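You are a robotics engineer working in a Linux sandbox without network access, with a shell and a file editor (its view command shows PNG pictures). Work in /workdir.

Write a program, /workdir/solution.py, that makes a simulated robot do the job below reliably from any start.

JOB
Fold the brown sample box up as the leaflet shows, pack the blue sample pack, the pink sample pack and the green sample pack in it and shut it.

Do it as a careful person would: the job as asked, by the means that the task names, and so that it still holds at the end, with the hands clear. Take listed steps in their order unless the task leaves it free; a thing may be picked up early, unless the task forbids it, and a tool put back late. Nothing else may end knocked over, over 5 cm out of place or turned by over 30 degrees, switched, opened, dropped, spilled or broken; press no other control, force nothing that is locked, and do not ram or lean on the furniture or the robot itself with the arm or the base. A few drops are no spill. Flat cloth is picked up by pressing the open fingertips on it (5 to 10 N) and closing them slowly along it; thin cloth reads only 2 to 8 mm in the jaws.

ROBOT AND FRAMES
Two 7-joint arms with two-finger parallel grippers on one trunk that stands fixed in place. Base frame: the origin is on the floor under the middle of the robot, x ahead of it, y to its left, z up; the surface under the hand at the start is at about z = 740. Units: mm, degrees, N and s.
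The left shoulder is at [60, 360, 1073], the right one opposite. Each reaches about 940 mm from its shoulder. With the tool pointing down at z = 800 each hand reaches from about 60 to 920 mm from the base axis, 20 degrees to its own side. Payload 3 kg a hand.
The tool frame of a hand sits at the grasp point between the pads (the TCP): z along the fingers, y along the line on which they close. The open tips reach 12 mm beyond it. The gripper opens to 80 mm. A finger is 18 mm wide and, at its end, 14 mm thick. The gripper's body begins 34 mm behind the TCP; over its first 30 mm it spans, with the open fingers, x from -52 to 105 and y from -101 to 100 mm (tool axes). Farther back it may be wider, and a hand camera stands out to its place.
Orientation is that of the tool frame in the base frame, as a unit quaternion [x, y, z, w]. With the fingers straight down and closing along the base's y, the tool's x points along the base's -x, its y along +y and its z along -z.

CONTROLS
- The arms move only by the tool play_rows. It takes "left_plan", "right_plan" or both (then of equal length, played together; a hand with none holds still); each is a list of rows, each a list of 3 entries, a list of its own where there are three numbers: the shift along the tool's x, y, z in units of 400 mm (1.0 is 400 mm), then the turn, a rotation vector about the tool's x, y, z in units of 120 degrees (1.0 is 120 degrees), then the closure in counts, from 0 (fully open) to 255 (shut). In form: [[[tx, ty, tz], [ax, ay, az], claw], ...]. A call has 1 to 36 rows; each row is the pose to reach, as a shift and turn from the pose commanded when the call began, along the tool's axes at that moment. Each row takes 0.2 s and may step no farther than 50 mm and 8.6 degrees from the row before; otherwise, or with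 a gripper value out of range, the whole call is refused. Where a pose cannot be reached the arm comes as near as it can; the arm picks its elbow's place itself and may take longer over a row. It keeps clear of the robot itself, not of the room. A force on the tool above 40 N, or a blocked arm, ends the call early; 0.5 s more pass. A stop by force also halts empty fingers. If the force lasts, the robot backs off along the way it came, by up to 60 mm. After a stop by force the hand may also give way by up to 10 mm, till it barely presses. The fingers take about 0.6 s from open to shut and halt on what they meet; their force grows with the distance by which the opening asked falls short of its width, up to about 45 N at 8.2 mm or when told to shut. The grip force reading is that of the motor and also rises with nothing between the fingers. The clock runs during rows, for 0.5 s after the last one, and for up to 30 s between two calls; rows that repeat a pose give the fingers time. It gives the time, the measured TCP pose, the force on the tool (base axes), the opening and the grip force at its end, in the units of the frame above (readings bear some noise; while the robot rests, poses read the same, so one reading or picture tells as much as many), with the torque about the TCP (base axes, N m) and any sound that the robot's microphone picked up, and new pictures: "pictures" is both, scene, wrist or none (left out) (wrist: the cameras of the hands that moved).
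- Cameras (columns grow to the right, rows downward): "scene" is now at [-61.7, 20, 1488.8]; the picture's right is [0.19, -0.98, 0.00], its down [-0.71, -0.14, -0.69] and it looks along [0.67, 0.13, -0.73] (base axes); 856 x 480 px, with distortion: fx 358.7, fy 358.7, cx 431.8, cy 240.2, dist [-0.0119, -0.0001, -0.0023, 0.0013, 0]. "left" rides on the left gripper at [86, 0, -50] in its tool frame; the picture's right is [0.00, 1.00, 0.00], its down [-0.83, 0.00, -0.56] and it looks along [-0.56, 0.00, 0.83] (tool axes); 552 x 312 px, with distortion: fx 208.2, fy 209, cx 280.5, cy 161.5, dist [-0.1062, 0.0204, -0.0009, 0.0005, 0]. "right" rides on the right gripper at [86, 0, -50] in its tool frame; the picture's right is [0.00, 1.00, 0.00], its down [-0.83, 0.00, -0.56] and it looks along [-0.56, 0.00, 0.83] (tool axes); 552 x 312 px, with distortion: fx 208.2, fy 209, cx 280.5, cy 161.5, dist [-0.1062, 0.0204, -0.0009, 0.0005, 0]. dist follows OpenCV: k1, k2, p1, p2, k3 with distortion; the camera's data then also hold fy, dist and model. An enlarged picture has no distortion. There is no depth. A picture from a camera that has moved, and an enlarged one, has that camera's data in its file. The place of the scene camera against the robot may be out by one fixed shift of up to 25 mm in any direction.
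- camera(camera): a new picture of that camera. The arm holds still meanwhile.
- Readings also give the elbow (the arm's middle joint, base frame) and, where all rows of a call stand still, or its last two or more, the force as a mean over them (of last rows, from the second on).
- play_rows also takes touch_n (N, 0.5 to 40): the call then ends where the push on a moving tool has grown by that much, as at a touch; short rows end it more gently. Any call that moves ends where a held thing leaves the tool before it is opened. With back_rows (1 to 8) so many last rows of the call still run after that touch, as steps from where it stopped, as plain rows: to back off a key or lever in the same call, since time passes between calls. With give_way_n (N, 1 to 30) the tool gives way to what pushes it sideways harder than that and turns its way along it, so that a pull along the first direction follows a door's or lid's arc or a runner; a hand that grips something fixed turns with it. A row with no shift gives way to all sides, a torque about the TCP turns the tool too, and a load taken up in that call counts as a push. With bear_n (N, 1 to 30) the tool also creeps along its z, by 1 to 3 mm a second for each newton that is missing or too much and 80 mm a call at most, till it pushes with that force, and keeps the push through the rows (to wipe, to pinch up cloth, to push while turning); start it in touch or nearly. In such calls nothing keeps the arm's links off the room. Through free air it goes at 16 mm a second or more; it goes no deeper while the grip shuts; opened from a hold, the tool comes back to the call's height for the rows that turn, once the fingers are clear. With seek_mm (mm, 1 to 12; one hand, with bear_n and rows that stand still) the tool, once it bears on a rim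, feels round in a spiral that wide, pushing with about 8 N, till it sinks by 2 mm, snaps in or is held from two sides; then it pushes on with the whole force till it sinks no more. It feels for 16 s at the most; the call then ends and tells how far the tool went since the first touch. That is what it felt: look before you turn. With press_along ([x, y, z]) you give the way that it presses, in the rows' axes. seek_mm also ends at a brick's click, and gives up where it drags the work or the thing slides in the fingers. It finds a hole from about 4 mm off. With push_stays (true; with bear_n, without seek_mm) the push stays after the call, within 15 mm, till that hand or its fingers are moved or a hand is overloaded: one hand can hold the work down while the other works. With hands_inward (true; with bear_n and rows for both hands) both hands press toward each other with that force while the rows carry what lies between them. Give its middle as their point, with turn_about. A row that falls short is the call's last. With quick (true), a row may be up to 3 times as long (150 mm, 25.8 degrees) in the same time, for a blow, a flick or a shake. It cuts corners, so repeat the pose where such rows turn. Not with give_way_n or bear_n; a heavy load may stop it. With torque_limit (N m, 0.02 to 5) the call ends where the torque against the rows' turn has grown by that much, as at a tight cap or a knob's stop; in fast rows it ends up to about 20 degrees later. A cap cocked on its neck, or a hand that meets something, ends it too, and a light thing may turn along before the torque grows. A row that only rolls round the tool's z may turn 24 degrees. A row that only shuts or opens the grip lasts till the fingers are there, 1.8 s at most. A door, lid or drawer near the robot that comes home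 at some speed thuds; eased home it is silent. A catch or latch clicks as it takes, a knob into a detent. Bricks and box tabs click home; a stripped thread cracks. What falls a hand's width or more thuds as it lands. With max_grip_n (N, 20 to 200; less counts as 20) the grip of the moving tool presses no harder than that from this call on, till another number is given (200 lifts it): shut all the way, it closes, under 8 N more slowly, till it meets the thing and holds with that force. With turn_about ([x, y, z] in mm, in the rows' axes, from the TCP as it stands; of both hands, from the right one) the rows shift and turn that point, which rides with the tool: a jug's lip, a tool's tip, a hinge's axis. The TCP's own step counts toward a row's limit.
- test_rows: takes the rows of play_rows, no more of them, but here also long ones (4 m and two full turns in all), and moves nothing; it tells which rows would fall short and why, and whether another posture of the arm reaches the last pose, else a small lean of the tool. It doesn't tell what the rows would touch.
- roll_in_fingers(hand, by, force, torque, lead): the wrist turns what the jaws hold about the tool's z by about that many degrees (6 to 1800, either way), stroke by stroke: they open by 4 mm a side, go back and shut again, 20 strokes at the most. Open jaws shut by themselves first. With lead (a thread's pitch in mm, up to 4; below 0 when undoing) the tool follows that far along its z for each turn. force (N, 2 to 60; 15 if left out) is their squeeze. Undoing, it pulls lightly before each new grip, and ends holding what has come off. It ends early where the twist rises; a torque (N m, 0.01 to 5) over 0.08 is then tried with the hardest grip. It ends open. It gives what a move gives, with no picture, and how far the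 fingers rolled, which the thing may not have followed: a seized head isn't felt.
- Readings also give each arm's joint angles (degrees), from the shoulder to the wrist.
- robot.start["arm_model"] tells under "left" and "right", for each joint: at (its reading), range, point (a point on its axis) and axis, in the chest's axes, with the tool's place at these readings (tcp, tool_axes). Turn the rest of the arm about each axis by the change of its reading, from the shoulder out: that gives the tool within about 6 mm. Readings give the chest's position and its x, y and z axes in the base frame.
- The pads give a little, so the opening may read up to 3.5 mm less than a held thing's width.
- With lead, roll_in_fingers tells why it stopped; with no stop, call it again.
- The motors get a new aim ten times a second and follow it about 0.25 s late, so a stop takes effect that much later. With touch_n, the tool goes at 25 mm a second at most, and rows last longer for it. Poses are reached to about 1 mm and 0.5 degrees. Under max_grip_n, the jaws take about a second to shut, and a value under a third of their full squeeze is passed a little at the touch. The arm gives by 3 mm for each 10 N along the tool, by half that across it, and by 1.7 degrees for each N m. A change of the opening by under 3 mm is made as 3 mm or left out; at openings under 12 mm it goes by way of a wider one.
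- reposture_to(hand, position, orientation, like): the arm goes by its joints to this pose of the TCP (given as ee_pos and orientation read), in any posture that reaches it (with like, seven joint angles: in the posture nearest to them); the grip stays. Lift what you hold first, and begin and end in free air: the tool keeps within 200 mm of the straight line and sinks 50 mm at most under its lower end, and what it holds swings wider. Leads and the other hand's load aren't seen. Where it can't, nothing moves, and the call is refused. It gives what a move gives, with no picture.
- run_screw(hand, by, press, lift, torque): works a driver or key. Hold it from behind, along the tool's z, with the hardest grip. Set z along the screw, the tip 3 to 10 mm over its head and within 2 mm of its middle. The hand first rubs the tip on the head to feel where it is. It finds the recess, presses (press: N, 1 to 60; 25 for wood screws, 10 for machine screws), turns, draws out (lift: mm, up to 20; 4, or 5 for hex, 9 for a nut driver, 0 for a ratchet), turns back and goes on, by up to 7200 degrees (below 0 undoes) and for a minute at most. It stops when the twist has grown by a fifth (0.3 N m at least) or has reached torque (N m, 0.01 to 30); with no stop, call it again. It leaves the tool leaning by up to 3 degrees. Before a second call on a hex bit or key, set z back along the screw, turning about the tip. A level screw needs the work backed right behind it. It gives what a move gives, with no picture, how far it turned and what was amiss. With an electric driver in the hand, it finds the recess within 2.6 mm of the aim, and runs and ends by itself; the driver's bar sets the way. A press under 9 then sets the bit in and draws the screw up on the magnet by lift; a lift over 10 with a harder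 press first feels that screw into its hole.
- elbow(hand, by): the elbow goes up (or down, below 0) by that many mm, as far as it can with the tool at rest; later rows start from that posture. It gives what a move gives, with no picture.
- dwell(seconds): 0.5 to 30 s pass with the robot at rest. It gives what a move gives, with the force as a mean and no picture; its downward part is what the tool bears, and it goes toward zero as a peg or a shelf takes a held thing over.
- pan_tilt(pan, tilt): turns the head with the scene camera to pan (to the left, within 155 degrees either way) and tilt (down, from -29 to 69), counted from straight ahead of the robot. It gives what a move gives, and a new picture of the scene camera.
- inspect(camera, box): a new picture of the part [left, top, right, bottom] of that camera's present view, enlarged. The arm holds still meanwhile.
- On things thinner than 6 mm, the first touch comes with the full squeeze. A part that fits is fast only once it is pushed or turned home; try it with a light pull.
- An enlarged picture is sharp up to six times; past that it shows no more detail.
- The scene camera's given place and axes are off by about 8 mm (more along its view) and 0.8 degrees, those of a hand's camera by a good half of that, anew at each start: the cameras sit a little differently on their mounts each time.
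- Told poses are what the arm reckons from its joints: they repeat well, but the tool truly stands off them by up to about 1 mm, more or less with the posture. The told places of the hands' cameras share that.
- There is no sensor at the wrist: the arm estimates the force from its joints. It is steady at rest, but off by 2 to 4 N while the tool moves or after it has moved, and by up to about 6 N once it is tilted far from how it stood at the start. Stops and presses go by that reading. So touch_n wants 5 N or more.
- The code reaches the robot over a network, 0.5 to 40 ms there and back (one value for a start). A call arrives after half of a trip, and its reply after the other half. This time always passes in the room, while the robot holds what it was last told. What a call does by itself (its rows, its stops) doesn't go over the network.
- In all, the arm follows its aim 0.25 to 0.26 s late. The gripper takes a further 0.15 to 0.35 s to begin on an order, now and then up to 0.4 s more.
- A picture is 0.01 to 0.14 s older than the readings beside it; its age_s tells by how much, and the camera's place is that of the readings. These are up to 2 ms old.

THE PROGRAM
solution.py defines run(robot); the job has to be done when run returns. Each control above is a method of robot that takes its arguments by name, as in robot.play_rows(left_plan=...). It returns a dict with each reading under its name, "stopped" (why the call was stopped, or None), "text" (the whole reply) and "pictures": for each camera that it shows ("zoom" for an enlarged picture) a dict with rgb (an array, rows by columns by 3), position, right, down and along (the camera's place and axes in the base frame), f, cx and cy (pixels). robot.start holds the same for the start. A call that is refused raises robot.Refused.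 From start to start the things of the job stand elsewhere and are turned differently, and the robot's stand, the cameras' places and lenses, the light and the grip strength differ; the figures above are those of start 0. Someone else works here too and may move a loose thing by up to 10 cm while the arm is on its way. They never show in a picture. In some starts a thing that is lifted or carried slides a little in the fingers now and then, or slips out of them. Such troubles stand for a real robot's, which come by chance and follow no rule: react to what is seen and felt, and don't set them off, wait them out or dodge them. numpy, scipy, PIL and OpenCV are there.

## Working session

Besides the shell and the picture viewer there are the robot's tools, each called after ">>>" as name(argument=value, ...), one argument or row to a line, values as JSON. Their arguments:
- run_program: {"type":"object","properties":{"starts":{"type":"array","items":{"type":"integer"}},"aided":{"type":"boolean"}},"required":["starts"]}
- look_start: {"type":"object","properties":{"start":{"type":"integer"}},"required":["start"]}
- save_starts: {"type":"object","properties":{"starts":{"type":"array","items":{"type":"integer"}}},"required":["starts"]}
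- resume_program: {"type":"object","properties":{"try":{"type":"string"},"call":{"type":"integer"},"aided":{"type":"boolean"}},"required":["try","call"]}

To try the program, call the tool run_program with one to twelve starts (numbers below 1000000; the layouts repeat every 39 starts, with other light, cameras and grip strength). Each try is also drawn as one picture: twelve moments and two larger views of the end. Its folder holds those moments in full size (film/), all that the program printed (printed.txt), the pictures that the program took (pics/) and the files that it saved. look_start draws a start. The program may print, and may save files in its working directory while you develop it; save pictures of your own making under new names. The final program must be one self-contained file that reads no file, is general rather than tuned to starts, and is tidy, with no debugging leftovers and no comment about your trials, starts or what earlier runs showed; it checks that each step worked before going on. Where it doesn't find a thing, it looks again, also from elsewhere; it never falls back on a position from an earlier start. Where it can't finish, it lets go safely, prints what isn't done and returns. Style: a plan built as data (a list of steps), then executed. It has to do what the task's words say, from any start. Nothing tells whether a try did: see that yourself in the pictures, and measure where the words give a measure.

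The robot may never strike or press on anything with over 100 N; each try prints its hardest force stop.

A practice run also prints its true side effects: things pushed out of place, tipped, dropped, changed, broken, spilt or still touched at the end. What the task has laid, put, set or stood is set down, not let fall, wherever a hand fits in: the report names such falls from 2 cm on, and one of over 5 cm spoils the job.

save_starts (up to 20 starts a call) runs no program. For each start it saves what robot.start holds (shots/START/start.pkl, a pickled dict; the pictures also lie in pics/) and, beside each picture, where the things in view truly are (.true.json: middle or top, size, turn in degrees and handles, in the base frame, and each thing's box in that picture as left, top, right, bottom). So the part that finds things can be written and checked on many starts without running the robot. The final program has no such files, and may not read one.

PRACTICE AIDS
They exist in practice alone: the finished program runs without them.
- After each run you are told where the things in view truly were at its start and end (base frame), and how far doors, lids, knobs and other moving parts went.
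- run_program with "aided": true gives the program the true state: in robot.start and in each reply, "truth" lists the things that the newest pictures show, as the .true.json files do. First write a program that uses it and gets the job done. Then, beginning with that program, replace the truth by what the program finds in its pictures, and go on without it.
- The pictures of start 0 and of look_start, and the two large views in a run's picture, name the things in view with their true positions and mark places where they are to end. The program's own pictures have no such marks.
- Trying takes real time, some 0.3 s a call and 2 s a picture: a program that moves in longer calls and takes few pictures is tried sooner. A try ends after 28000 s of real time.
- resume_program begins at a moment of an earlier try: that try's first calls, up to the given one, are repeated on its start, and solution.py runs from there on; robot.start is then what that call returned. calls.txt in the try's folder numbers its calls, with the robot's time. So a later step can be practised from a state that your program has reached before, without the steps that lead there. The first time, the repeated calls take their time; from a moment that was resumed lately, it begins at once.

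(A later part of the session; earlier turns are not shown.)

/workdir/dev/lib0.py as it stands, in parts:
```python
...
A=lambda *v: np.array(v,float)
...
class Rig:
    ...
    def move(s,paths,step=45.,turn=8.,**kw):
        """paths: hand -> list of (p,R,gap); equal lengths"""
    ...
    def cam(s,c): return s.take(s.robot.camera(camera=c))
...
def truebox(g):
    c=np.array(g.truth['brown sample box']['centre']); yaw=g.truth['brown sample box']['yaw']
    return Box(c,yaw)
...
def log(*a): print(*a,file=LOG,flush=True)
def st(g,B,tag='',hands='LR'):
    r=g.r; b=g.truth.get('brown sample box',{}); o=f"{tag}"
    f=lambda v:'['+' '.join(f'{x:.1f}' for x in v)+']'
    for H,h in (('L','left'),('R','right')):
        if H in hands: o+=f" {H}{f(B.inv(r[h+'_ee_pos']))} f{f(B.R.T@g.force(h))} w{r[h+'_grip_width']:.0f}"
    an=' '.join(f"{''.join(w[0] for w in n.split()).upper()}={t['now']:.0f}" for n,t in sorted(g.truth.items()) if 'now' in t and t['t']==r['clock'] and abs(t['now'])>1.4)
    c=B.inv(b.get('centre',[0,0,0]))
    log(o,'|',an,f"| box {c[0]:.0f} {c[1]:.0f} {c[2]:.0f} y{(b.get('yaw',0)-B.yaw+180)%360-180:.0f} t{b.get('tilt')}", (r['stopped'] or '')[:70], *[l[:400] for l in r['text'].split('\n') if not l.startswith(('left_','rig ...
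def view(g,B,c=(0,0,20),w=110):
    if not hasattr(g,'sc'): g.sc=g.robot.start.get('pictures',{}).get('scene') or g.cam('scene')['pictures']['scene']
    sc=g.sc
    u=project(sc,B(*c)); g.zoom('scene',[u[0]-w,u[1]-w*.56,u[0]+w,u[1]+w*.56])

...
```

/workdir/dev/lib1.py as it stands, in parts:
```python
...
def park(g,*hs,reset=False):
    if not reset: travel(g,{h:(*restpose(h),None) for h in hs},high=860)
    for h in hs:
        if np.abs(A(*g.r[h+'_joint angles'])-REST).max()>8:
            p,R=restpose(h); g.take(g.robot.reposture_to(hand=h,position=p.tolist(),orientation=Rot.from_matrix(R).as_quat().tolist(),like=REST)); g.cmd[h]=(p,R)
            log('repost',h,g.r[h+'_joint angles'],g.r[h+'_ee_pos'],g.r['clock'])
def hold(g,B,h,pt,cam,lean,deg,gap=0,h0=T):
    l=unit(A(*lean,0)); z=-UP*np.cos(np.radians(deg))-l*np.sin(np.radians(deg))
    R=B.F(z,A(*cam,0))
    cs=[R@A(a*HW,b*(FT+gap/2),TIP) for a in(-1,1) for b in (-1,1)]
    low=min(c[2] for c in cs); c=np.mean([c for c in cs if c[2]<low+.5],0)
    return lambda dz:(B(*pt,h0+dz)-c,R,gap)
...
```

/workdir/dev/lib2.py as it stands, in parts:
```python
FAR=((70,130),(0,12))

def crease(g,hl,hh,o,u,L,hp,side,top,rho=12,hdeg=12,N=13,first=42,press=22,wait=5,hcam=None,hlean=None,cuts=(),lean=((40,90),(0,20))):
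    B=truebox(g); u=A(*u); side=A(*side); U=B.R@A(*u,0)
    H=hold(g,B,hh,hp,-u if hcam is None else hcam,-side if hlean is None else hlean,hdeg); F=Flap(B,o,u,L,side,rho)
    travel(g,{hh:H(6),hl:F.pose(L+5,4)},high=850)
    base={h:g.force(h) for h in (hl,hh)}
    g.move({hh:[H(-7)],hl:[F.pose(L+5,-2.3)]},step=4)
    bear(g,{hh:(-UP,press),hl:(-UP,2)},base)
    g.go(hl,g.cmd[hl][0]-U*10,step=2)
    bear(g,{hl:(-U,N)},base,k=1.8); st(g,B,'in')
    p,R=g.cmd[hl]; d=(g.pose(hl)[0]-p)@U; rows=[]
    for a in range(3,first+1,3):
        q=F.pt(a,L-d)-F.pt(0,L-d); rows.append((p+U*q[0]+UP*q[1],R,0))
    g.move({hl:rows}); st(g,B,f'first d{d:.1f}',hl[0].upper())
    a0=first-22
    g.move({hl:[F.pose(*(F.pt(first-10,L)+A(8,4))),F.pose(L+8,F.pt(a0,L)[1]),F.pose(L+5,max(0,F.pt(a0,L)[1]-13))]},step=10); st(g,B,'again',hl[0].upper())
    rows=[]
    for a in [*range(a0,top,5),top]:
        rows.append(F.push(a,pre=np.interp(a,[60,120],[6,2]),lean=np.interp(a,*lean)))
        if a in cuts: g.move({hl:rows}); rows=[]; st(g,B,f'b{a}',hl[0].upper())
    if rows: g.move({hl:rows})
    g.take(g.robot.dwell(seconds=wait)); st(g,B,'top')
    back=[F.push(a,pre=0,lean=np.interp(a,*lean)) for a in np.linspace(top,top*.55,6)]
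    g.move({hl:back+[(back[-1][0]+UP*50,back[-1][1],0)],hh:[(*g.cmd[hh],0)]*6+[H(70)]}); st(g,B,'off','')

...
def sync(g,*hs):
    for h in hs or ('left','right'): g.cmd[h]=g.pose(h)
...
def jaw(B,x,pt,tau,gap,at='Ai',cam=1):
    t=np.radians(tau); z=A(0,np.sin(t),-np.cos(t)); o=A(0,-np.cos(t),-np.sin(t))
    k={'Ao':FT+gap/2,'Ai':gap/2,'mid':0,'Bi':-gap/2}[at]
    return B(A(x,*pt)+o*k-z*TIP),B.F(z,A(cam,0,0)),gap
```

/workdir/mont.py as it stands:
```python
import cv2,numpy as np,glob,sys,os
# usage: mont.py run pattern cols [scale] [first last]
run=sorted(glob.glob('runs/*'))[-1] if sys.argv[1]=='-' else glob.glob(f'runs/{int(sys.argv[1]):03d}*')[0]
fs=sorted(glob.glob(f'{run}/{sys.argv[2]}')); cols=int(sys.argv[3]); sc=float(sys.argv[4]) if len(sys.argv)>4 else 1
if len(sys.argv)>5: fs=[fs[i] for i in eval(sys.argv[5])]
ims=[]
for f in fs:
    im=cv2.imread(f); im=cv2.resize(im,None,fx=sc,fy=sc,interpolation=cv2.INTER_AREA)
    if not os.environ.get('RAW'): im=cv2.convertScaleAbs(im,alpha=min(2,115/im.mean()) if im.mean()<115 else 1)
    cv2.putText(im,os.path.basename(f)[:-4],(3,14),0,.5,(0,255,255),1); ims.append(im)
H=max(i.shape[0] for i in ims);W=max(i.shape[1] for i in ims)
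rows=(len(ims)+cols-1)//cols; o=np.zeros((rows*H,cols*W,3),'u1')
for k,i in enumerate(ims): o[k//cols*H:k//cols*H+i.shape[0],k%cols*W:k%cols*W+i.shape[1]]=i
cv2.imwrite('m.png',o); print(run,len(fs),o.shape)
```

View /workdir/m.png

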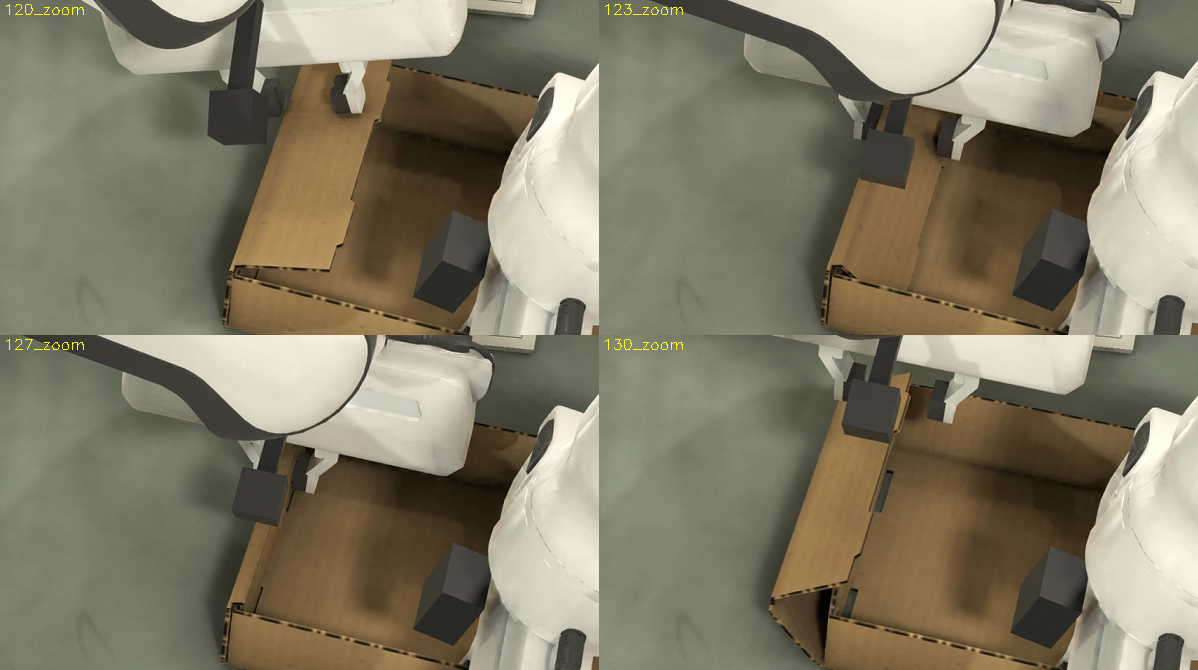

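```bash
cd /workdir; tail -12 runs/034*/calls.txt; cat > dev/e17.py <<'EOF'
def run(robot):
    g=Rig(robot); g.cam('scene'); B=truebox(g); st(g,B); X=-45
    g.gap['left']=35; g.gap['right']=0
    J=lambda pt,tau,at,gap:jaw(B,X,pt,tau,gap,at)
    def go(tag,rows): g.move({'left':rows},step=4); st(g,B,tag,'L')
    go('pinch1',[J((-83.5,17),0,'Bi',22)]*3)
    go('pinch2',[J((-77.5,15),0,'mid',13)]*4)
    for z in (9,6,4,2,0):
        go(f'z{z}',[J((-77.8,z),0,'mid',13)])
    go('shut',[J((-77.8,0),0,'mid',0)]*3); view(g,B,(0,-70,40),60)
    go('open',[J((-78.2,4),0,'mid',40)]*4)
    g.move({'left':[J((-78.2,80),0,'mid',40)]}); st(g,B,'away','L'); view(g,B,(0,-70,40),60)
EOF
./mk e17
```

```text
89 197.0 s play_rows
90 198.2 s play_rows
91 198.2 s inspect
92 199.4 s play_rows
93 200.3 s play_rows
94 200.3 s inspect
95 201.5 s play_rows
96 203.6 s play_rows
97 203.6 s inspect
98 206.2 s play_rows
99 207.2 s play_rows
100 207.2 s inspect
```

>>> resume_program(
  try="034_start30",
  call=93,
  aided=true,
)

```text
start 30: the program ran to its end; ended at 212 s after 14 calls; force stops 0; side effects: sample box right side is still touched; picture: runs/035_start30/film.png
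truly, at the start (base frame, mm): brown sample box middle [572.0, -144.0, 741.0], turned 167.0 degrees; blue sample pack middle [436.0, 266.0, 749.0], turned 95.0 degrees; brown sample box inside top [572.0, -146.0, 743.0], turned 167.0 degrees; pink sample pack middle [534.0, 167.0, 749.0], turned -6.0 degrees; green sample pack middle [673.0, 184.0, 749.0], turned -93.0 degrees; brown sample box right side middle [459.0, -119.0, 741.0], turned to 0.0 degrees (shut 90.0, open 0.0); brown sample box back wall middle [549.0, -248.0, 741.0], turned to -0.0 degrees (shut 90.0, open 0.0); brown sample box right back ear middle [436.0, -221.0, 741.0], turned to 0.0 degrees (shut 90.0, open 0.0); brown sample box front wall middle [596.0, -41.0, 741.0], turned to -0.0 degrees (shut 90.0, open 0.0); brown sample box right front ear middle [483.0, -14.0, 741.0], turned to -0.0 degrees (shut 90.0, open 0.0); brown sample box left side middle [685.0, -170.0, 741.0], turned to 0.0 degrees (shut 90.0, open 0.0); brown sample box wall top middle [602.0, -15.0, 741.0], turned to -0.0 degrees (shut 90.0, open 0.0); brown sample box left back ear middle [662.0, -273.0, 741.0], turned to 0.0 degrees (shut 90.0, open 0.0); brown sample box lid middle [527.0, -346.0, 741.0], turned to 0.0 degrees (shut 90.0, open 0.0); brown sample box right lid wing middle [423.0, -325.0, 741.0], turned to 0.0 degrees (shut 90.0, open 0.0); brown sample box inner wall middle [608.0, 12.0, 741.0], turned to 0.0 degrees (shut 90.0, open 0.0)
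truly, at the end (base frame, mm): brown sample box middle [575.0, -148.0, 742.0], turned 166.0 degrees; blue sample pack middle [436.0, 266.0, 749.0], turned 95.0 degrees; brown sample box inside top [574.0, -150.0, 743.0], turned 166.0 degrees; pink sample pack middle [534.0, 167.0, 749.0], turned -6.0 degrees; green sample pack middle [673.0, 184.0, 749.0], turned -93.0 degrees; brown sample box right back ear middle [490.0, -211.0, 767.0], turned to 80.1 degrees (shut 90.0, open 0.0); brown sample box right side middle [485.0, -125.0, 766.0], turned to 86.2 degrees (shut 90.0, open 0.0); brown sample box inner wall middle [598.0, -60.0, 797.0], turned to 63.2 degrees (shut 90.0, open 0.0); brown sample box left front ear middle [661.0, -84.0, 770.0], turned to 80.4 degrees (shut 90.0, open 0.0); brown sample box wall top middle [603.0, -40.0, 783.0], turned to 37.7 degrees (shut 90.0, open 0.0); brown sample box front wall middle [599.0, -54.0, 761.0], turned to 51.2 degrees (shut 90.0, open 0.0); brown sample box back wall middle [548.0, -250.0, 741.0], turned to 0.1 degrees (shut 90.0, open 0.0); brown sample box left side middle [667.0, -172.0, 765.0], turned to 80.1 degrees (shut 90.0, open 0.0); brown sample box right front ear middle [533.0, -53.0, 768.0], turned to 84.2 degrees (shut 90.0, open 0.0); brown sample box right lid wing middle [420.0, -324.0, 742.0], turned to 0.5 degrees (shut 90.0, open 0.0); brown sample box lid middle [523.0, -348.0, 741.0], turned to -0.0 degrees (shut 90.0, open 0.0)
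truly, parts that move: brown sample box right side turns from 90 (shut) to 0 (open) degrees: 0 at the start, 0 to 88.3 on the way, 86.2 at the end; brown sample box back wall turns from 90 (shut) to 0 (open) degrees: -0 at the start, -0 to 0.2 on the way, 0.1 at the end; brown sample box right back ear turns from 90 (shut) to 0 (open) degrees: 0 at the start, 0 to 80.3 on the way, 80.1 at the end; brown sample box front wall turns from 90 (shut) to 0 (open) degrees: -0 at the start, -0.2 to 90.8 on the way, 51.2 at the end; brown sample box right front ear turns from 90 (shut) to 0 (open) degrees: -0 at the start, -0 to 95.7 on the way, 84.2 at the end; brown sample box left side turns from 90 (shut) to 0 (open) degrees: 0 at the start, 0 to 88.4 on the way, 80.1 at the end; brown sample box wall top turns from 90 (shut) to 0 (open) degrees: -0 at the start, -0.1 to 70.3 on the way, 37.7 at the end; brown sample box left back ear turns from 90 (shut) to 0 (open) degrees: 0 at the start, 0 to 81 on the way, 80.7 at the end
```

```bash
cd /workdir; ./L | sed 's/LBE=8. //; s/RBE=80 //'; tail -2 runs/035*/calls.txt;  python3 mont.py - 'pics/*zoom.png' 2 .7
```

```text
 L[-40.6 -65.6 36.6] f[-0.7 -0.6 3.4] w36 R[93.8 53.6 36.5] f[-1.2 2.4 7.4] w3 |  | box 0 0 1 y0 t0 
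pinch1 L[-43.8 -71.9 28.8] f[-1.6 0.9 0.7] w23 | FW=89 IW=95 LFE=90 LS=87 RFE=90 RS=87 WT=64 | box 1 0 1 y0 t0 stopped in row 5 (left hand): the held thing left the tool; the comman
pinch2 L[-44.6 -76.9 27.5] f[-0.2 2.0 3.1] w14 | FW=89 IW=106 LFE=90 LS=88 RFE=90 RS=88 WT=66 | box 0 -1 1 y0 t0 
z9 L[-45.3 -78.3 21.4] f[0.8 1.8 1.9] w14 | FW=90 IW=108 LFE=90 LS=88 RFE=90 RS=88 WT=65 | box 1 -2 1 y1 t0 
z6 L[-45.6 -78.2 19.2] f[-0.8 2.8 3.1] w14 | FW=90 IW=109 LFE=90 LS=88 RFE=90 RS=88 WT=65 | box 1 -2 1 y1 t0 
z4 L[-45.6 -78.2 19.1] f[1.3 1.9 6.6] w14 | FW=90 IW=109 LFE=90 LS=88 RFE=90 RS=88 WT=65 | box 1 -2 1 y1 t0 
z2 L[-45.8 -78.1 19.0] f[3.2 0.7 10.7] w14 | FW=90 IW=108 LFE=90 LS=88 RFE=90 RS=88 WT=66 | box 1 -2 1 y1 t0 
z0 L[-45.9 -78.0 18.8] f[6.4 -0.4 14.9] w14 | FW=90 IW=106 LFE=90 LS=88 RFE=90 RS=88 WT=68 | box 1 -2 1 y1 t0 
shut L[-46.4 -78.7 18.5] f[3.2 -1.5 12.5] w9 | FW=90 IW=110 LFE=90 LS=88 RFE=90 RS=88 WT=70 | box 1 -1 1 y0 t0 
open L[-46.2 -78.8 19.0] f[-1.1 2.0 5.7] w40 | FW=90 IW=95 LFE=90 LS=88 RFE=90 RS=88 WT=65 | box 2 -0 1 y0 t0 
away L[-45.7 -78.9 91.1] f[-0.1 0.8 -1.8] w40 | FW=51 IW=63 LFE=80 LS=80 RFE=84 RS=86 WT=38 | box 0 -1 2 y1 t0 
106 211.8 s play_rows
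107 211.9 s inspect
runs/035_start30 2 (335, 1198, 3)
```

View /workdir/m.png

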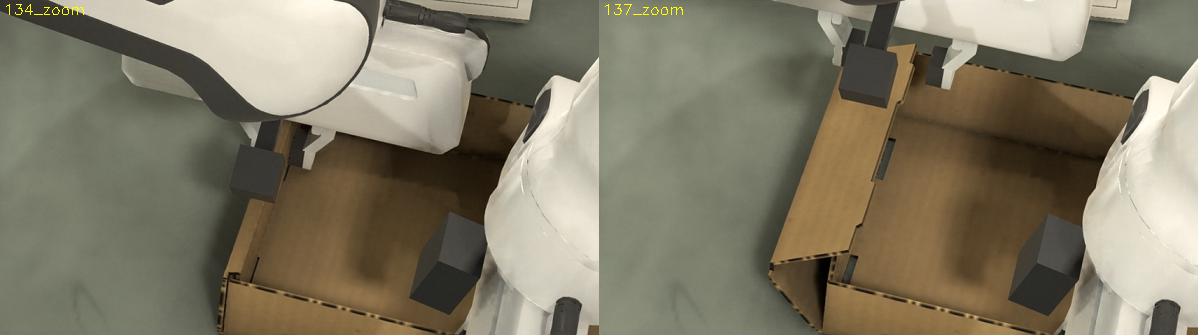

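```bash
cd /workdir; python3 - <<'EOF'
s=open('dev/e17.py').read()
s=s.replace("    for z in (9,6,4,2,0):","    g.move({'right':[(*g.cmd['right'],30)]*3+[(g.cmd['right'][0]+A(0,-40,70),g.cmd['right'][1],30)]}); st(g,B,'rel')\n    for z in (9,6,4,2,0):")
open('dev/e17.py','w').write(s)
s=open('dev/lib0.py').read()
s=s.replace("""(r['stopped'] or '')[:70], *[l[:400]""","""(r['stopped'] or '')[:170], *[l[:400]""")
open('dev/lib0.py','w').write(s)
EOF
./mk e17
```

```text
(no output)
```

>>> resume_program(
  try="034_start30",
  call=93,
  aided=true,
)

```text
start 30: the program ran to its end; ended at 214 s after 15 calls; force stops 0; side effects: none; picture: runs/036_start30/film.png
truly, at the start (base frame, mm): brown sample box middle [572.0, -144.0, 741.0], turned 167.0 degrees; blue sample pack middle [436.0, 266.0, 749.0], turned 95.0 degrees; brown sample box inside top [572.0, -146.0, 743.0], turned 167.0 degrees; pink sample pack middle [534.0, 167.0, 749.0], turned -6.0 degrees; green sample pack middle [673.0, 184.0, 749.0], turned -93.0 degrees; brown sample box right side middle [459.0, -119.0, 741.0], turned to 0.0 degrees (shut 90.0, open 0.0); brown sample box back wall middle [549.0, -248.0, 741.0], turned to -0.0 degrees (shut 90.0, open 0.0); brown sample box right back ear middle [436.0, -221.0, 741.0], turned to 0.0 degrees (shut 90.0, open 0.0); brown sample box front wall middle [596.0, -41.0, 741.0], turned to -0.0 degrees (shut 90.0, open 0.0); brown sample box right front ear middle [483.0, -14.0, 741.0], turned to -0.0 degrees (shut 90.0, open 0.0); brown sample box left side middle [685.0, -170.0, 741.0], turned to 0.0 degrees (shut 90.0, open 0.0); brown sample box wall top middle [602.0, -15.0, 741.0], turned to -0.0 degrees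 (shut 90.0, open 0.0); brown sample box left back ear middle [662.0, -273.0, 741.0], turned to 0.0 degrees (shut 90.0, open 0.0); brown sample box lid middle [527.0, -346.0, 741.0], turned to 0.0 degrees (shut 90.0, open 0.0); brown sample box right lid wing middle [423.0, -325.0, 741.0], turned to 0.0 degrees (shut 90.0, open 0.0); brown sample box inner wall middle [608.0, 12.0, 741.0], turned to 0.0 degrees (shut 90.0, open 0.0)
truly, at the end (base frame, mm): brown sample box middle [575.0, -149.0, 742.0], turned 165.0 degrees; blue sample pack middle [436.0, 266.0, 749.0], turned 95.0 degrees; brown sample box inside top [575.0, -151.0, 743.0], turned 165.0 degrees; pink sample pack middle [534.0, 167.0, 749.0], turned -6.0 degrees; green sample pack middle [673.0, 184.0, 749.0], turned -93.0 degrees; brown sample box wall top middle [595.0, -73.0, 791.0], turned to 73.4 degrees (shut 90.0, open 0.0); brown sample box left front ear middle [656.0, -90.0, 766.0], turned to 89.6 degrees (shut 90.0, open 0.0); brown sample box inner wall middle [594.0, -77.0, 768.0], turned to 105.4 degrees (shut 90.0, open 0.0); brown sample box front wall middle [596.0, -70.0, 766.0], turned to 89.7 degrees (shut 90.0, open 0.0); brown sample box right back ear middle [490.0, -212.0, 766.0], turned to 80.0 degrees (shut 90.0, open 0.0); brown sample box left side middle [664.0, -173.0, 766.0], turned to 88.5 degrees (shut 90.0, open 0.0); brown sample box right side middle [486.0, -126.0, 766.0], turned to 88.5 degrees (shut 90.0, open 0.0); brown sample box right front ear middle [535.0, -57.0, 766.0], turned to 89.6 degrees (shut 90.0, open 0.0); brown sample box back wall middle [548.0, -251.0, 742.0], turned to -0.1 degrees (shut 90.0, open 0.0); brown sample box right lid wing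 middle [419.0, -324.0, 742.0], turned to 0.1 degrees (shut 90.0, open 0.0); brown sample box left back ear middle [617.0, -246.0, 766.0], turned to 80.7 degrees (shut 90.0, open 0.0)
truly, parts that move: brown sample box right side turns from 90 (shut) to 0 (open) degrees: 0 at the start, 0 to 88.5 on the way, 88.5 at the end; brown sample box back wall turns from 90 (shut) to 0 (open) degrees: -0 at the start, -0.1 to 0.1 on the way, -0.1 at the end; brown sample box right back ear turns from 90 (shut) to 0 (open) degrees: 0 at the start, 0 to 80.2 on the way, 80 at the end; brown sample box front wall turns from 90 (shut) to 0 (open) degrees: -0 at the start, -0 to 90 on the way, 89.7 at the end; brown sample box right front ear turns from 90 (shut) to 0 (open) degrees: -0 at the start, -0 to 89.6 on the way, 89.6 at the end; brown sample box left side turns from 90 (shut) to 0 (open) degrees: 0 at the start, 0 to 88.5 on the way, 88.5 at the end; brown sample box wall top turns from 90 (shut) to 0 (open) degrees: -0 at the start, -0 to 73.4 on the way, 73.4 at the end; brown sample box left back ear turns from 90 (shut) to 0 (open) degrees: 0 at the start, 0 to 80.9 on the way, 80.7 at the end
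```

```bash
cd /workdir; ./L | sed 's/LBE=8. //; s/RBE=80 //'; tail -2 runs/036*/calls.txt;  python3 mont.py - 'pics/*zoom.png' 2 .7
```

```text
 L[-40.6 -65.6 36.6] f[-0.7 -0.6 3.4] w36 R[93.8 53.6 36.5] f[-1.2 2.4 7.4] w3 |  | box 0 0 1 y0 t0 
pinch1 L[-43.6 -73.0 27.7] f[0.6 0.1 3.7] w22 | FW=89 IW=94 LFE=90 LS=88 RS=87 WT=67 | box 1 -1 1 y0 t0 
pinch2 L[-44.0 -76.9 26.4] f[-1.5 -2.0 0.1] w13 | FW=90 IW=106 LFE=90 LS=88 RS=88 WT=69 | box 1 0 2 y0 t0 stopped in row 5 (left hand): the held thing left the tool; the commanded pose is now the measured one
rel L[-44.5 -77.1 25.9] f[-0.8 -1.3 -2.2] w13 R[82.7 92.4 105.8] f[0.1 3.1 -1.2] w30 | FW=90 IW=106 LFE=90 LS=88 RS=88 WT=69 | box 1 -1 2 y0 t0 
z9 L[-45.8 -78.5 21.7] f[-0.9 0.1 0.1] w13 | FW=90 IW=108 LFE=90 LS=88 RS=88 WT=68 | box 1 -2 1 y0 t0 
z6 L[-45.6 -78.7 19.0] f[-0.4 -0.4 1.8] w13 | FW=90 IW=108 LFE=90 LS=88 RS=88 WT=67 | box 1 -2 1 y0 t0 
z4 L[-45.9 -77.7 18.8] f[-0.7 -1.6 4.7] w13 | FW=90 IW=108 LFE=90 LS=88 RS=88 WT=67 | box 0 -1 1 y0 t0 
z2 L[-46.5 -77.5 18.7] f[-0.3 -0.4 8.7] w13 | FW=90 IW=107 LFE=90 LS=88 RS=88 WT=68 | box 0 -1 1 y0 t0 
z0 L[-46.5 -77.5 18.5] f[1.2 -1.3 11.0] w13 | FW=90 IW=106 LFE=90 LS=88 RS=88 WT=69 | box 0 -1 1 y0 t0 
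shut L[-47.0 -77.8 18.4] f[0.6 -3.6 12.1] w9 | FW=90 IW=109 LFE=90 LS=88 RS=88 WT=71 | box -1 -0 2 y0 t0 
open L[-46.5 -77.9 18.2] f[-2.2 0.4 4.9] w40 | FW=90 IW=105 LFE=90 LS=88 RFE=90 RS=88 WT=73 | box 0 0 2 y0 t0 
away L[-45.4 -78.0 90.2] f[-1.1 -0.6 -1.4] w40 | FW=90 IW=105 LFE=90 LS=88 RFE=90 RS=88 WT=73 | box 0 0 2 y0 t0 
107 214.0 s play_rows
108 214.1 s inspect
runs/036_start30 2 (335, 1198, 3)
```

```bash
cd /workdir; python3 - <<'EOF'
import json
t=json.load(open('shots/10/pics/000_scene.true.json'))
t=t if isinstance(t,list) else t.get('things',t)
for x in t: print({k:v for k,v in x.items() if k!='box'})
EOF
cat runs/036*/printed.txt | tail -5
```

```text
{'name': 'brown sample box', 'centre': [577.0, 4.0, 741.0], 'size': [183.0, 163.0, 3.0], 'yaw': -179.0, 'tilt': 0, 'foot_top_z': [740.0, 743.0]}
{'name': 'blue sample pack', 'centre': [639.0, 333.0, 749.0], 'size': [104.0, 40.0, 18.0], 'yaw': -175.0, 'tilt': 0, 'foot_top_z': [740.0, 758.0]}
{'name': 'brown sample box inside', 'top': [577.0, 3.0, 743.0], 'size': [156.0, 126.0], 'yaw': -179.0}
{'name': 'pink sample pack', 'centre': [569.0, 249.0, 749.0], 'size': [104.0, 40.0, 18.0], 'yaw': -6.0, 'tilt': 0, 'foot_top_z': [740.0, 758.0]}
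{'name': 'green sample pack', 'centre': [843.0, 336.0, 749.0], 'size': [104.0, 40.0, 18.0], 'yaw': 37.0, 'tilt': 0, 'foot_top_z': [740.0, 758.0]}
{'name': 'brown sample box right side', 'centre': [462.0, 3.0, 741.0], 'moves': 'turns', 'axis': [-0.01, 1.0, 0.0], 'pivot': [486.0, 3.0, 741.0], 'now': 0.0, 'shut_open': [90.0, 0.0]}
{'name': 'brown sample box inner wall', 'centre': [575.0, 164.0, 741.0], 'handles': [[575.0, 180.0, 741.0]], 'moves': 'turns', 'axis': [1.0, 0.01, 0.0], 'pivot': [575.0, 141.0, 741.0], 'now': 0.0, 'shut_open': [90.0, 0.0]}
{'name': 'brown sample box back wall', 'centre': [579.0, -101.0, 741.0], 'moves': 'turns', 'axis': [-1.0, -0.01, 0.0], 'pivot': [579.0, -77.0, 741.0], 'now': -0.0, 'shut_open': [90.0, 0.0]}
{'name': 'brown sample box right back ear', 'centre': [463.0, -103.0, 741.0], 'handles': [[468.0, -123.0, 741.0]], 'moves': 'turns', 'axis': [-1.0, -0.01, 0.0], 'pivot': [462.0, -76.0, 741.0], 'now': 0.0, 'shut_open': [90.0, 0.0]}
{'name': 'brown sample box wall top', 'centre': [575.0, 137.0, 741.0], 'moves': 'turns', 'axis': [1.0, 0.01, 0.0], 'pivot': [576.0, 134.0, 741.0], 'now': -0.0, 'shut_open': [90.0, 0.0]}
{'name': 'brown sample box front wall', 'centre': [576.0, 110.0, 741.0], 'moves': 'turns', 'axis': [1.0, 0.01, 0.0], 'pivot': [576.0, 86.0, 741.0], 'now': -0.0, 'shut_open': [90.0, 0.0]}
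{'name': 'brown sample box right front ear', 'centre': [460.0, 110.0, 741.0], 'handles': [[464.0, 133.0, 741.0]], 'moves': 'turns', 'axis': [1.0, 0.01, 0.0], 'pivot': [460.0, 81.0, 741.0], 'now': -0.0, 'shut_open': [90.0, 0.0]}
{'name': 'brown sample box left side', 'centre': [693.0, 6.0, 741.0], 'moves': 'turns', 'axis': [0.01, -1.0, 0.0], 'pivot': [669.0, 6.0, 741.0], 'now': 0.0, 'shut_open': [90.0, 0.0]}
{'name': 'brown sample box lid', 'centre': [580.0, -202.0, 741.0], 'moves': 'turns', 'axis': [-1.0, -0.01, 0.0], 'pivot': [579.0, -125.0, 741.0], 'now': 0.0, 'shut_open': [90.0, 0.0]}
{'name': 'brown sample box left back ear', 'centre': [694.0, -99.0, 741.0], 'handles': [[685.0, -120.0, 741.0]], 'moves': 'turns', 'axis': [-1.0, -0.01, 0.0], 'pivot': [695.0, -72.0, 741.0], 'now': 0.0, 'shut_open': [90.0, 0.0]}
{'name': 'brown sample box right lid wing', 'centre': [475.0, -207.0, 741.0], 'handles': [[461.0, -218.0, 741.0]], 'moves': 'turns', 'axis': [-0.01, 1.0, 0.0], 'pivot': [493.0, -203.0, 741.0], 'now': 0.0, 'shut_open': [90.0, 0.0]}
```

View /workdir/m.png

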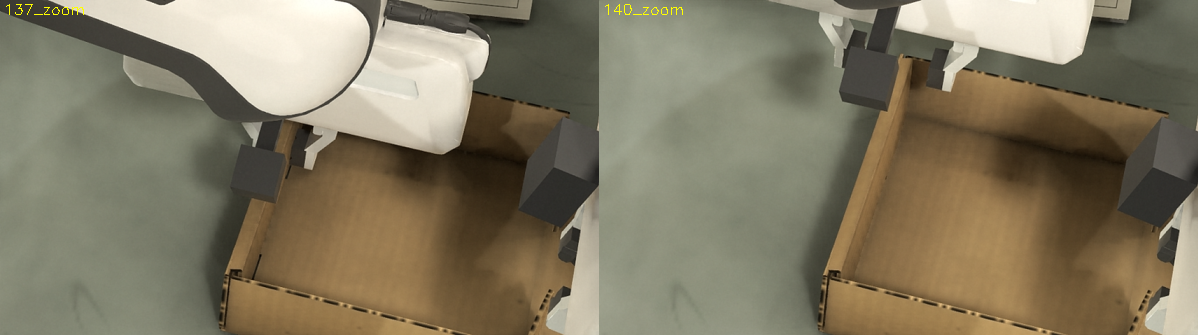

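```bash
cd /workdir; cat > dev/e18.py <<'EOF'
def run(robot):
    g=Rig(robot); g.cam('scene'); B=truebox(g); st(g,B); X=-10
    g.gap['left']=40; g.gap['right']=30
    park(g,'right')
    J=lambda pt,tau,at,gap:jaw(B,X,pt,tau,gap,at)
    def go(tag,rows): g.move({'left':rows},step=4); st(g,B,tag,'L')
    go('over',[J((-78,60),0,'mid',0)]*2)
    for z in (50,46,43,40,38,36):
        go(f'z{z}',[J((-78,z),0,'mid',0)]); log({k:g.truth[k]['now'] for k in('wall top','inner wall','left side','front wall')},g.truth['inner wall']['centre'],g.truth['inner wall']['pivot'])
    log(g.r.keys(),g.r['text'][-600:])
    go('off',[J((-78,70),0,'mid',0)]); park(g,'left'); g.cam('scene'); st(g,B); view(g,B,(60,-78,30),40); view(g,B,(-60,-78,30),40)
EOF
./mk e18
```

```text
(no output)
```

>>> resume_program(
  try="036_start30",
  call=107,
  aided=true,
)

```text
start 30: the program ran to its end; ended at 231 s after 15 calls; force stops 0; side effects: none; picture: runs/037_start30/film.png
truly, at the start (base frame, mm): brown sample box middle [572.0, -144.0, 741.0], turned 167.0 degrees; blue sample pack middle [436.0, 266.0, 749.0], turned 95.0 degrees; brown sample box inside top [572.0, -146.0, 743.0], turned 167.0 degrees; pink sample pack middle [534.0, 167.0, 749.0], turned -6.0 degrees; green sample pack middle [673.0, 184.0, 749.0], turned -93.0 degrees; brown sample box right side middle [459.0, -119.0, 741.0], turned to 0.0 degrees (shut 90.0, open 0.0); brown sample box back wall middle [549.0, -248.0, 741.0], turned to -0.0 degrees (shut 90.0, open 0.0); brown sample box right back ear middle [436.0, -221.0, 741.0], turned to 0.0 degrees (shut 90.0, open 0.0); brown sample box front wall middle [596.0, -41.0, 741.0], turned to -0.0 degrees (shut 90.0, open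 0.0); brown sample box right front ear middle [483.0, -14.0, 741.0], turned to -0.0 degrees (shut 90.0, open 0.0); brown sample box left side middle [685.0, -170.0, 741.0], turned to 0.0 degrees (shut 90.0, open 0.0); brown sample box wall top middle [602.0, -15.0, 741.0], turned to -0.0 degrees (shut 90.0, open 0.0); brown sample box left back ear middle [662.0, -273.0, 741.0], turned to 0.0 degrees (shut 90.0, open 0.0); brown sample box lid middle [527.0, -346.0, 741.0], turned to 0.0 degrees (shut 90.0, open 0.0); brown sample box right lid wing middle [423.0, -325.0, 741.0], turned to 0.0 degrees (shut 90.0, open 0.0); brown sample box inner wall middle [608.0, 12.0, 741.0], turned to 0.0 degrees (shut 90.0, open 0.0)
truly, at the end (base frame, mm): brown sample box middle [575.0, -149.0, 742.0], turned 165.0 degrees; blue sample pack middle [436.0, 266.0, 749.0], turned 95.0 degrees; brown sample box inside top [575.0, -151.0, 743.0], turned 165.0 degrees; pink sample pack middle [534.0, 167.0, 749.0], turned -6.0 degrees; green sample pack middle [673.0, 184.0, 749.0], turned -93.0 degrees; brown sample box lid flap middle [498.0, -441.0, 742.0], turned to 0.0 degrees (shut 90.0, open 0.0); brown sample box lid middle [522.0, -349.0, 741.0], turned to 0.0 degrees (shut 90.0, open 0.0); brown sample box right lid wing middle [420.0, -324.0, 742.0], turned to 0.1 degrees (shut 90.0, open 0.0); brown sample box left lid wing middle [623.0, -379.0, 742.0], turned to 0.1 degrees (shut 90.0, open 0.0); brown sample box back wall middle [548.0, -251.0, 741.0], turned to -0.0 degrees (shut 90.0, open 0.0); brown sample box right back ear middle [491.0, -212.0, 766.0], turned to 80.0 degrees (shut 90.0, open 0.0); brown sample box left back ear middle [617.0, -246.0,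 766.0], turned to 80.7 degrees (shut 90.0, open 0.0); brown sample box right side middle [486.0, -126.0, 766.0], turned to 89.0 degrees (shut 90.0, open 0.0); brown sample box left side middle [664.0, -173.0, 766.0], turned to 89.0 degrees (shut 90.0, open 0.0)
truly, parts that move: brown sample box right side turns from 90 (shut) to 0 (open) degrees: 0 at the start, 0 to 89 on the way, 89 at the end; brown sample box back wall turns from 90 (shut) to 0 (open) degrees: -0 at the start, -0.1 to 0.1 on the way, -0 at the end; brown sample box right back ear turns from 90 (shut) to 0 (open) degrees: 0 at the start, 0 to 80.2 on the way, 80 at the end; brown sample box front wall turns from 90 (shut) to 0 (open) degrees: -0 at the start, -0 to 90.6 on the way, 89.4 at the end; brown sample box right front ear turns from 90 (shut) to 0 (open) degrees: -0 at the start, -0 to -0 on the way, -0 at the end; brown sample box left side turns from 90 (shut) to 0 (open) degrees: 0 at the start, 0 to 89 on the way, 89 at the end; brown sample box wall top turns from 90 (shut) to 0 (open) degrees: -0 at the start, -0 to 85 on the way, 85 at the end; brown sample box left back ear turns from 90 (shut) to 0 (open) degrees: 0 at the start, 0 to 80.9 on the way, 80.7 at the end
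```

```bash
cd /workdir; ./L | sed 's/LBE=8. //; s/RBE=80 //' | grep -v '^left_\|^right_'; tail -2 runs/037*/calls.txt;  python3 mont.py - 'pics/*zoom.png' 2 .8
```

```text
 L[-45.4 -78.0 90.3] f[-1.1 -0.6 -1.4] w40 R[82.8 92.2 105.9] f[-0.1 2.8 -0.7] w30 |  | box 0 0 2 y0 t0 
over L[-10.0 -78.1 72.4] f[-1.7 3.3 -1.0] w0 | FW=90 IW=105 LFE=90 LS=88 RS=88 WT=73 | box 0 0 2 y0 t0 
z50 L[-10.3 -78.4 64.5] f[0.8 1.3 3.2] w0 | FW=90 IW=105 LFE=90 LS=88 RS=88 WT=74 | box 0 0 2 y0 t0 
{'wall top': 73.7, 'inner wall': 105.1, 'left side': 88.5, 'front wall': 89.7} [595.0, -77.0, 768.0] [595.0, -77.0, 791.0]
z46 L[-10.3 -77.7 63.9] f[2.9 0.6 10.1] w0 | FW=90 IW=102 LFE=90 LS=89 RS=89 WT=77 | box 0 0 1 y0 t0 
{'wall top': 77.0, 'inner wall': 102.0, 'left side': 88.6, 'front wall': 89.8} [595.0, -77.0, 767.0] [595.0, -77.0, 791.0]
z43 L[-10.4 -77.3 63.4] f[4.9 -0.9 14.1] w0 | FW=90 IW=99 LFE=90 LS=89 RS=89 WT=80 | box -0 1 1 y0 t0  heard: click, click
{'wall top': 80.3, 'inner wall': 98.8, 'left side': 88.8, 'front wall': 90.5} [595.0, -78.0, 767.0] [595.0, -78.0, 791.0]
z40 L[-10.5 -77.2 63.3] f[6.7 -1.8 20.7] w0 | FW=91 IW=98 LFE=91 LS=89 RS=89 WT=80 | box -1 1 1 y0 t0 
{'wall top': 80.5, 'inner wall': 98.5, 'left side': 88.8, 'front wall': 90.6} [595.0, -78.0, 767.0] [595.0, -78.0, 791.0]
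z38 L[-10.6 -77.3 63.2] f[7.6 -2.2 22.3] w0 | FW=91 IW=97 LFE=90 LS=89 RS=89 WT=82 | box -1 1 1 y0 t0 
{'wall top': 82.0, 'inner wall': 97.0, 'left side': 88.9, 'front wall': 90.6} [595.0, -78.0, 767.0] [595.0, -78.0, 790.0]
z36 L[-10.6 -77.1 62.9] f[9.1 -3.0 26.3] w0 | FW=91 IW=94 LFE=90 LS=89 RS=89 WT=85 | box -1 1 1 y0 t0 
{'wall top': 84.6, 'inner wall': 94.5, 'left side': 89.0, 'front wall': 90.6} [595.0, -78.0, 766.0] [595.0, -78.0, 790.0]
dict_keys(['stopped', 'text', 'clock', 'left_ee_pos', 'left_orientation', 'left_wrist_force', 'left_ft_torque', 'left_grip_width', 'left_gripper_force', 'left_joint angles', 'left_elbow', 'right_ee_pos', 'right_orientation', 'right_wrist_force', 'right_ft_torq
left joints allow a turn about the tool's z of: [260.0, -120.0]
chest position: [-0.8, 0.1, 1073.1]
chest axes: [[1.0, 0.0, 0.0007], [0.0, 1.0, -0.0002], [-0.0007, 0.0002, 1.0]]
head pan, tilt: [4.6, 49.2]
off L[-10.4 -78.3 83.1] f[0.4 1.3 0.5] w0 | FW=89 IW=94 LFE=90 LS=89 RS=89 WT=85 | box 0 0 2 y0 t0 
 L[269.6 -600.0 191.4] f[-0.3 0.3 -1.2] w0 R[11.3 365.9 191.0] f[-0.1 0.2 1.5] w30 |  | box 0 0 2 y0 t0 
121 231.1 s inspect
122 231.2 s inspect
runs/037_start30 2 (383, 1370, 3)
```

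View /workdir/m.png

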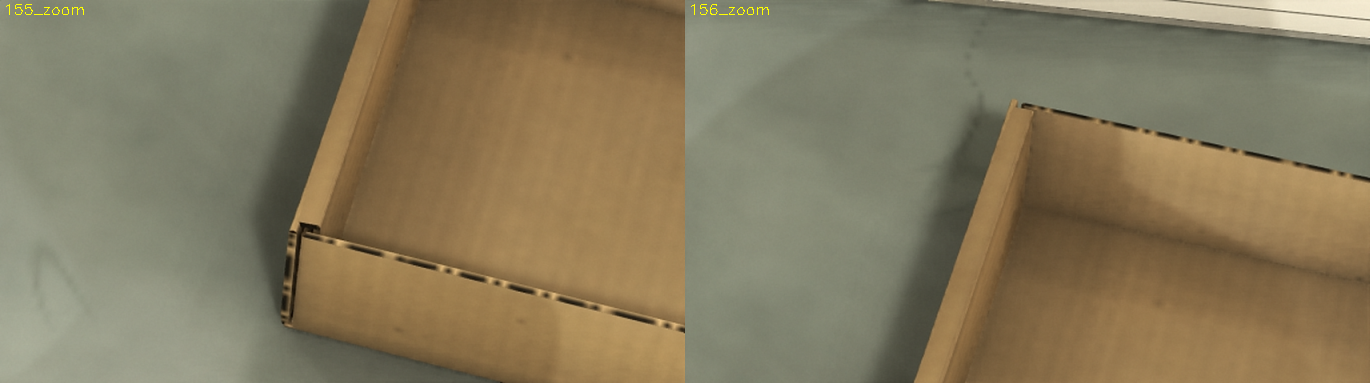

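```bash
cd /workdir; sed -i 's/N=13,first=42,press=22,wait=5/N=8,first=50,press=22,wait=5/; s/g.go(hl,g.cmd\[hl\]\[0\]-U\*10,step=2)\n    bear(g,{hl:(-U,N)},base,k=1.8); st(g,B,.in.)/XX/' dev/lib2.py; python3 - <<'EOF'
s=open('/workdir/dev/lib2.py').read()
s=s.replace("    B=truebox(g); u=A(*u); side=A(*side); U=B.R@A(*u,0)\n    H=hold(g,B,hh,hp,-u if","    B=truebox(g); u=A(*u); side=A(*side); U=B.R@A(*u,0); sync(g)\n    H=hold(g,B,hh,hp,-u if")
s=s.replace("g.cmd[hl][0]-U*10,step=2","g.cmd[hl][0]-U*9,step=2").replace("a0=first-22","a0=first-30")
open('/workdir/dev/lib2.py','w').write(s)
EOF
cat > dev/e19.py <<'EOF'
def run(robot):
    g=Rig(robot); g.cam('scene'); B=truebox(g); st(g,B)
    crease(g,'left','right',(87,205),(1,0),39.5,(-45,230),(0,-1),165,cuts=(130,150))
    crease(g,'right','left',(-87,225),(-1,0),39.5,(35,190),(0,1),165,cuts=(130,150),lean=FAR)
    park(g,'left','right')
    crease(g,'right','left',(0,282.6),(0,1),39.4,(0,170),(1,0),170,rho=0,hlean=(0,-1),hdeg=12,cuts=(130,150),lean=((40,90),(0,15)))
    park(g,'left','right'); g.cam('scene'); st(g,B,'end')
    view(g,truebox(g),(0,110,20),120)
EOF
./mk e19
```

```text
(no output)
```

>>> resume_program(
  try="037_start30",
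  call=120,
  aided=true,
)

```text
start 30: the program ran to its end; ended at 348 s after 48 calls; force stops 0; side effects: none; picture: runs/038_start30/film.png
truly, at the start (base frame, mm): brown sample box middle [572.0, -144.0, 741.0], turned 167.0 degrees; blue sample pack middle [436.0, 266.0, 749.0], turned 95.0 degrees; brown sample box inside top [572.0, -146.0, 743.0], turned 167.0 degrees; pink sample pack middle [534.0, 167.0, 749.0], turned -6.0 degrees; green sample pack middle [673.0, 184.0, 749.0], turned -93.0 degrees; brown sample box right side middle [459.0, -119.0, 741.0], turned to 0.0 degrees (shut 90.0, open 0.0); brown sample box back wall middle [549.0, -248.0, 741.0], turned to -0.0 degrees (shut 90.0, open 0.0); brown sample box right back ear middle [436.0, -221.0, 741.0], turned to 0.0 degrees (shut 90.0, open 0.0); brown sample box front wall middle [596.0, -41.0, 741.0], turned to -0.0 degrees (shut 90.0, open 0.0); brown sample box right front ear middle [483.0, -14.0, 741.0], turned to -0.0 degrees (shut 90.0, open 0.0); brown sample box left side middle [685.0, -170.0, 741.0], turned to 0.0 degrees (shut 90.0, open 0.0); brown sample box wall top middle [602.0, -15.0, 741.0], turned to -0.0 degrees (shut 90.0, open 0.0); brown sample box left back ear middle [662.0, -273.0, 741.0], turned to 0.0 degrees (shut 90.0, open 0.0); brown sample box lid middle [527.0, -346.0, 741.0], turned to 0.0 degrees (shut 90.0, open 0.0); brown sample box right lid wing middle [423.0, -325.0, 741.0], turned to 0.0 degrees (shut 90.0, open 0.0); brown sample box inner wall middle [608.0, 12.0, 741.0], turned to 0.0 degrees (shut 90.0, open 0.0)
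truly, at the end (base frame, mm): brown sample box middle [581.0, -152.0, 742.0], turned 164.0 degrees; blue sample pack middle [436.0, 266.0, 749.0], turned 95.0 degrees; brown sample box inside top [581.0, -154.0, 743.0], turned 164.0 degrees; pink sample pack middle [534.0, 167.0, 749.0], turned -6.0 degrees; green sample pack middle [673.0, 184.0, 749.0], turned -93.0 degrees; brown sample box lid flap middle [506.0, -422.0, 761.0], turned to 96.9 degrees (shut 90.0, open 0.0); brown sample box lid middle [526.0, -351.0, 741.0], turned to 0.0 degrees (shut 90.0, open 0.0); brown sample box left lid wing middle [607.0, -376.0, 760.0], turned to 97.1 degrees (shut 90.0, open 0.0); brown sample box right lid wing middle [423.0, -325.0, 742.0], turned to 0.3 degrees (shut 90.0, open 0.0); brown sample box back wall middle [553.0, -254.0, 742.0], turned to -0.0 degrees (shut 90.0, open 0.0); brown sample box right back ear middle [496.0, -214.0, 766.0], turned to 80.0 degrees (shut 90.0, open 0.0); brown sample box left back ear middle [622.0, -249.0, 766.0], turned to 80.6 degrees (shut 90.0, open 0.0); brown sample box right side middle [493.0, -127.0, 766.0], turned to 88.9 degrees (shut 90.0, open 0.0); brown sample box left side middle [670.0, -177.0, 766.0], turned to 88.9 degrees (shut 90.0, open 0.0)
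truly, parts that move: brown sample box right side turns from 90 (shut) to 0 (open) degrees: 0 at the start, 0 to 89 on the way, 88.9 at the end; brown sample box back wall turns from 90 (shut) to 0 (open) degrees: -0 at the start, -0.1 to -0 on the way, -0 at the end; brown sample box right back ear turns from 90 (shut) to 0 (open) degrees: 0 at the start, 0 to 80 on the way, 80 at the end; brown sample box front wall turns from 90 (shut) to 0 (open) degrees: -0 at the start, -0 to 90.6 on the way, 89.4 at the end; brown sample box right front ear turns from 90 (shut) to 0 (open) degrees: -0 at the start, -0 to 90.6 on the way, 89.6 at the end; brown sample box left side turns from 90 (shut) to 0 (open) degrees: 0 at the start, 0 to 89 on the way, 88.9 at the end; brown sample box wall top turns from 90 (shut) to 0 (open) degrees: -0 at the start, -0 to 85 on the way, 84.9 at the end; brown sample box left back ear turns from 90 (shut) to 0 (open) degrees: 0 at the start, 0 to 80.7 on the way, 80.6 at the end
```

```bash
cd /workdir; ./L | sed 's/LBE=8. //; s/RBE=80 //; s/[LR]S=89 //g; s/[LR]FE=90 //g; s/FW=89 IW=94 //; s/WT=85//'; tail -2 runs/038*/calls.txt;  python3 mont.py - 'pics/*zoom.png' 1 1
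```

```text
 L[269.4 -599.7 191.8] f[-0.3 0.4 -1.2] w0 R[11.1 365.9 191.0] f[-0.1 0.2 1.4] w30 |  | box 0 0 2 y0 t0  taken
in L[138.1 212.8 14.4] f[9.0 -3.4 5.1] w0 R[-43.7 219.9 15.3] f[5.8 4.7 21.3] w0 | IW=94 | box 0 0 2 y0 t0 
first d3.3 L[124.1 211.9 40.6] f[-1.6 -0.5 -0.3] w0 | IW=94 | box -2 -1 2 y0 t0 
again L[144.1 212.4 15.7] f[-0.5 1.1 -0.1] w0 | IW=94 | box -2 -1 2 y0 t0 
b130 L[85.9 211.9 29.9] f[-1.7 1.0 -1.7] w0 | IW=94 | box -4 -0 2 y0 t0 
b150 L[80.6 212.7 22.3] f[-0.8 0.1 -2.4] w0 | IW=94 | box -4 -0 2 y0 t0 
top L[78.3 212.8 17.5] f[1.5 1.7 2.2] w0 R[-46.9 219.9 15.4] f[-4.5 2.6 19.5] w0 | IW=94 | box -4 -0 2 y0 t0 
off | IW=94 | box -3 0 2 y0 t0 
in L[33.1 202.9 14.8] f[8.6 -4.4 23.5] w0 R[-139.8 217.8 15.5] f[-5.8 0.5 0.8] w0 | IW=94 | box -2 1 2 y0 t0 
first d1.3 R[-125.8 217.0 43.5] f[-0.3 -0.1 -1.2] w0 | IW=94 LLW=4 | box -3 2 2 y0 t0 
again R[-142.9 216.9 15.5] f[-1.0 2.9 -0.3] w0 | IW=94 LLW=4 | box -3 2 2 y0 t0 
b130 R[-85.2 217.5 35.5] f[-2.4 1.9 3.4] w0 | IW=94 LLW=128 | box -3 3 2 y-1 t0 
b150 R[-78.7 217.6 28.1] f[1.4 2.4 4.0] w0 | IW=94 LLW=149 | box -3 3 2 y-1 t0 
top L[33.9 204.1 15.0] f[8.3 -2.3 23.6] w0 R[-75.8 217.6 20.7] f[1.1 1.6 3.4] w0 | IW=94 LLW=166 | box -3 3 2 y-1 t0 
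off | IW=94 LLW=97  | box -2 1 2 y-1 t0 
repost left [-115.7, 48.9, 96.0, 144.3, -59.1, 60.8, -67.6] [469.9, 499.7, 929.9] 301.6
in L[1.9 172.9 15.9] f[4.6 -5.5 14.1] w0 R[-9.8 334.8 12.4] f[1.2 9.5 3.2] w0 | IW=94 LLW=97  | box -1 1 2 y0 t0 
first d2.5 R[-9.4 322.0 39.9] f[-0.6 1.9 -2.0] w0 | IW=94 LLW=97 LF=9  | box -1 -0 2 y0 t0 
again R[-9.8 340.8 15.2] f[-0.1 -0.1 -0.4] w0 | IW=94 LLW=97 LF=9  | box -1 1 2 y0 t0 
b130 R[-10.5 282.1 33.5] f[0.0 3.2 5.0] w0 | IW=94 LLW=97 LF=124  | box -2 -2 2 y1 t0 
b150 R[-10.6 275.8 26.1] f[-1.2 0.7 5.4] w0 | IW=94 LLW=97 LF=144  | box -2 -2 2 y1 t0 
top L[0.8 171.7 15.9] f[3.4 -6.8 14.3] w0 R[-10.6 271.8 18.1] f[-1.4 0.9 5.7] w0 | IW=94 LLW=97 LF=165  | box -2 -2 2 y0 t0 
off | IW=94 LLW=97 LF=97  | box -1 -0 2 y0 t0 
repost left [-115.9, 48.6, 96.1, 144.4, -59.1, 60.6, -67.5] [469.4, 500.2, 929.7] 348.4
end L[270.0 -599.7 189.7] f[-0.2 -0.7 -2.7] w0 R[10.8 366.8 191.8] f[0.2 -0.3 1.6] w0 |  | box -7 1 2 y-1 t0 
167 348.4 s camera
168 348.5 s inspect
runs/038_start30 1 (479, 856, 3)
```

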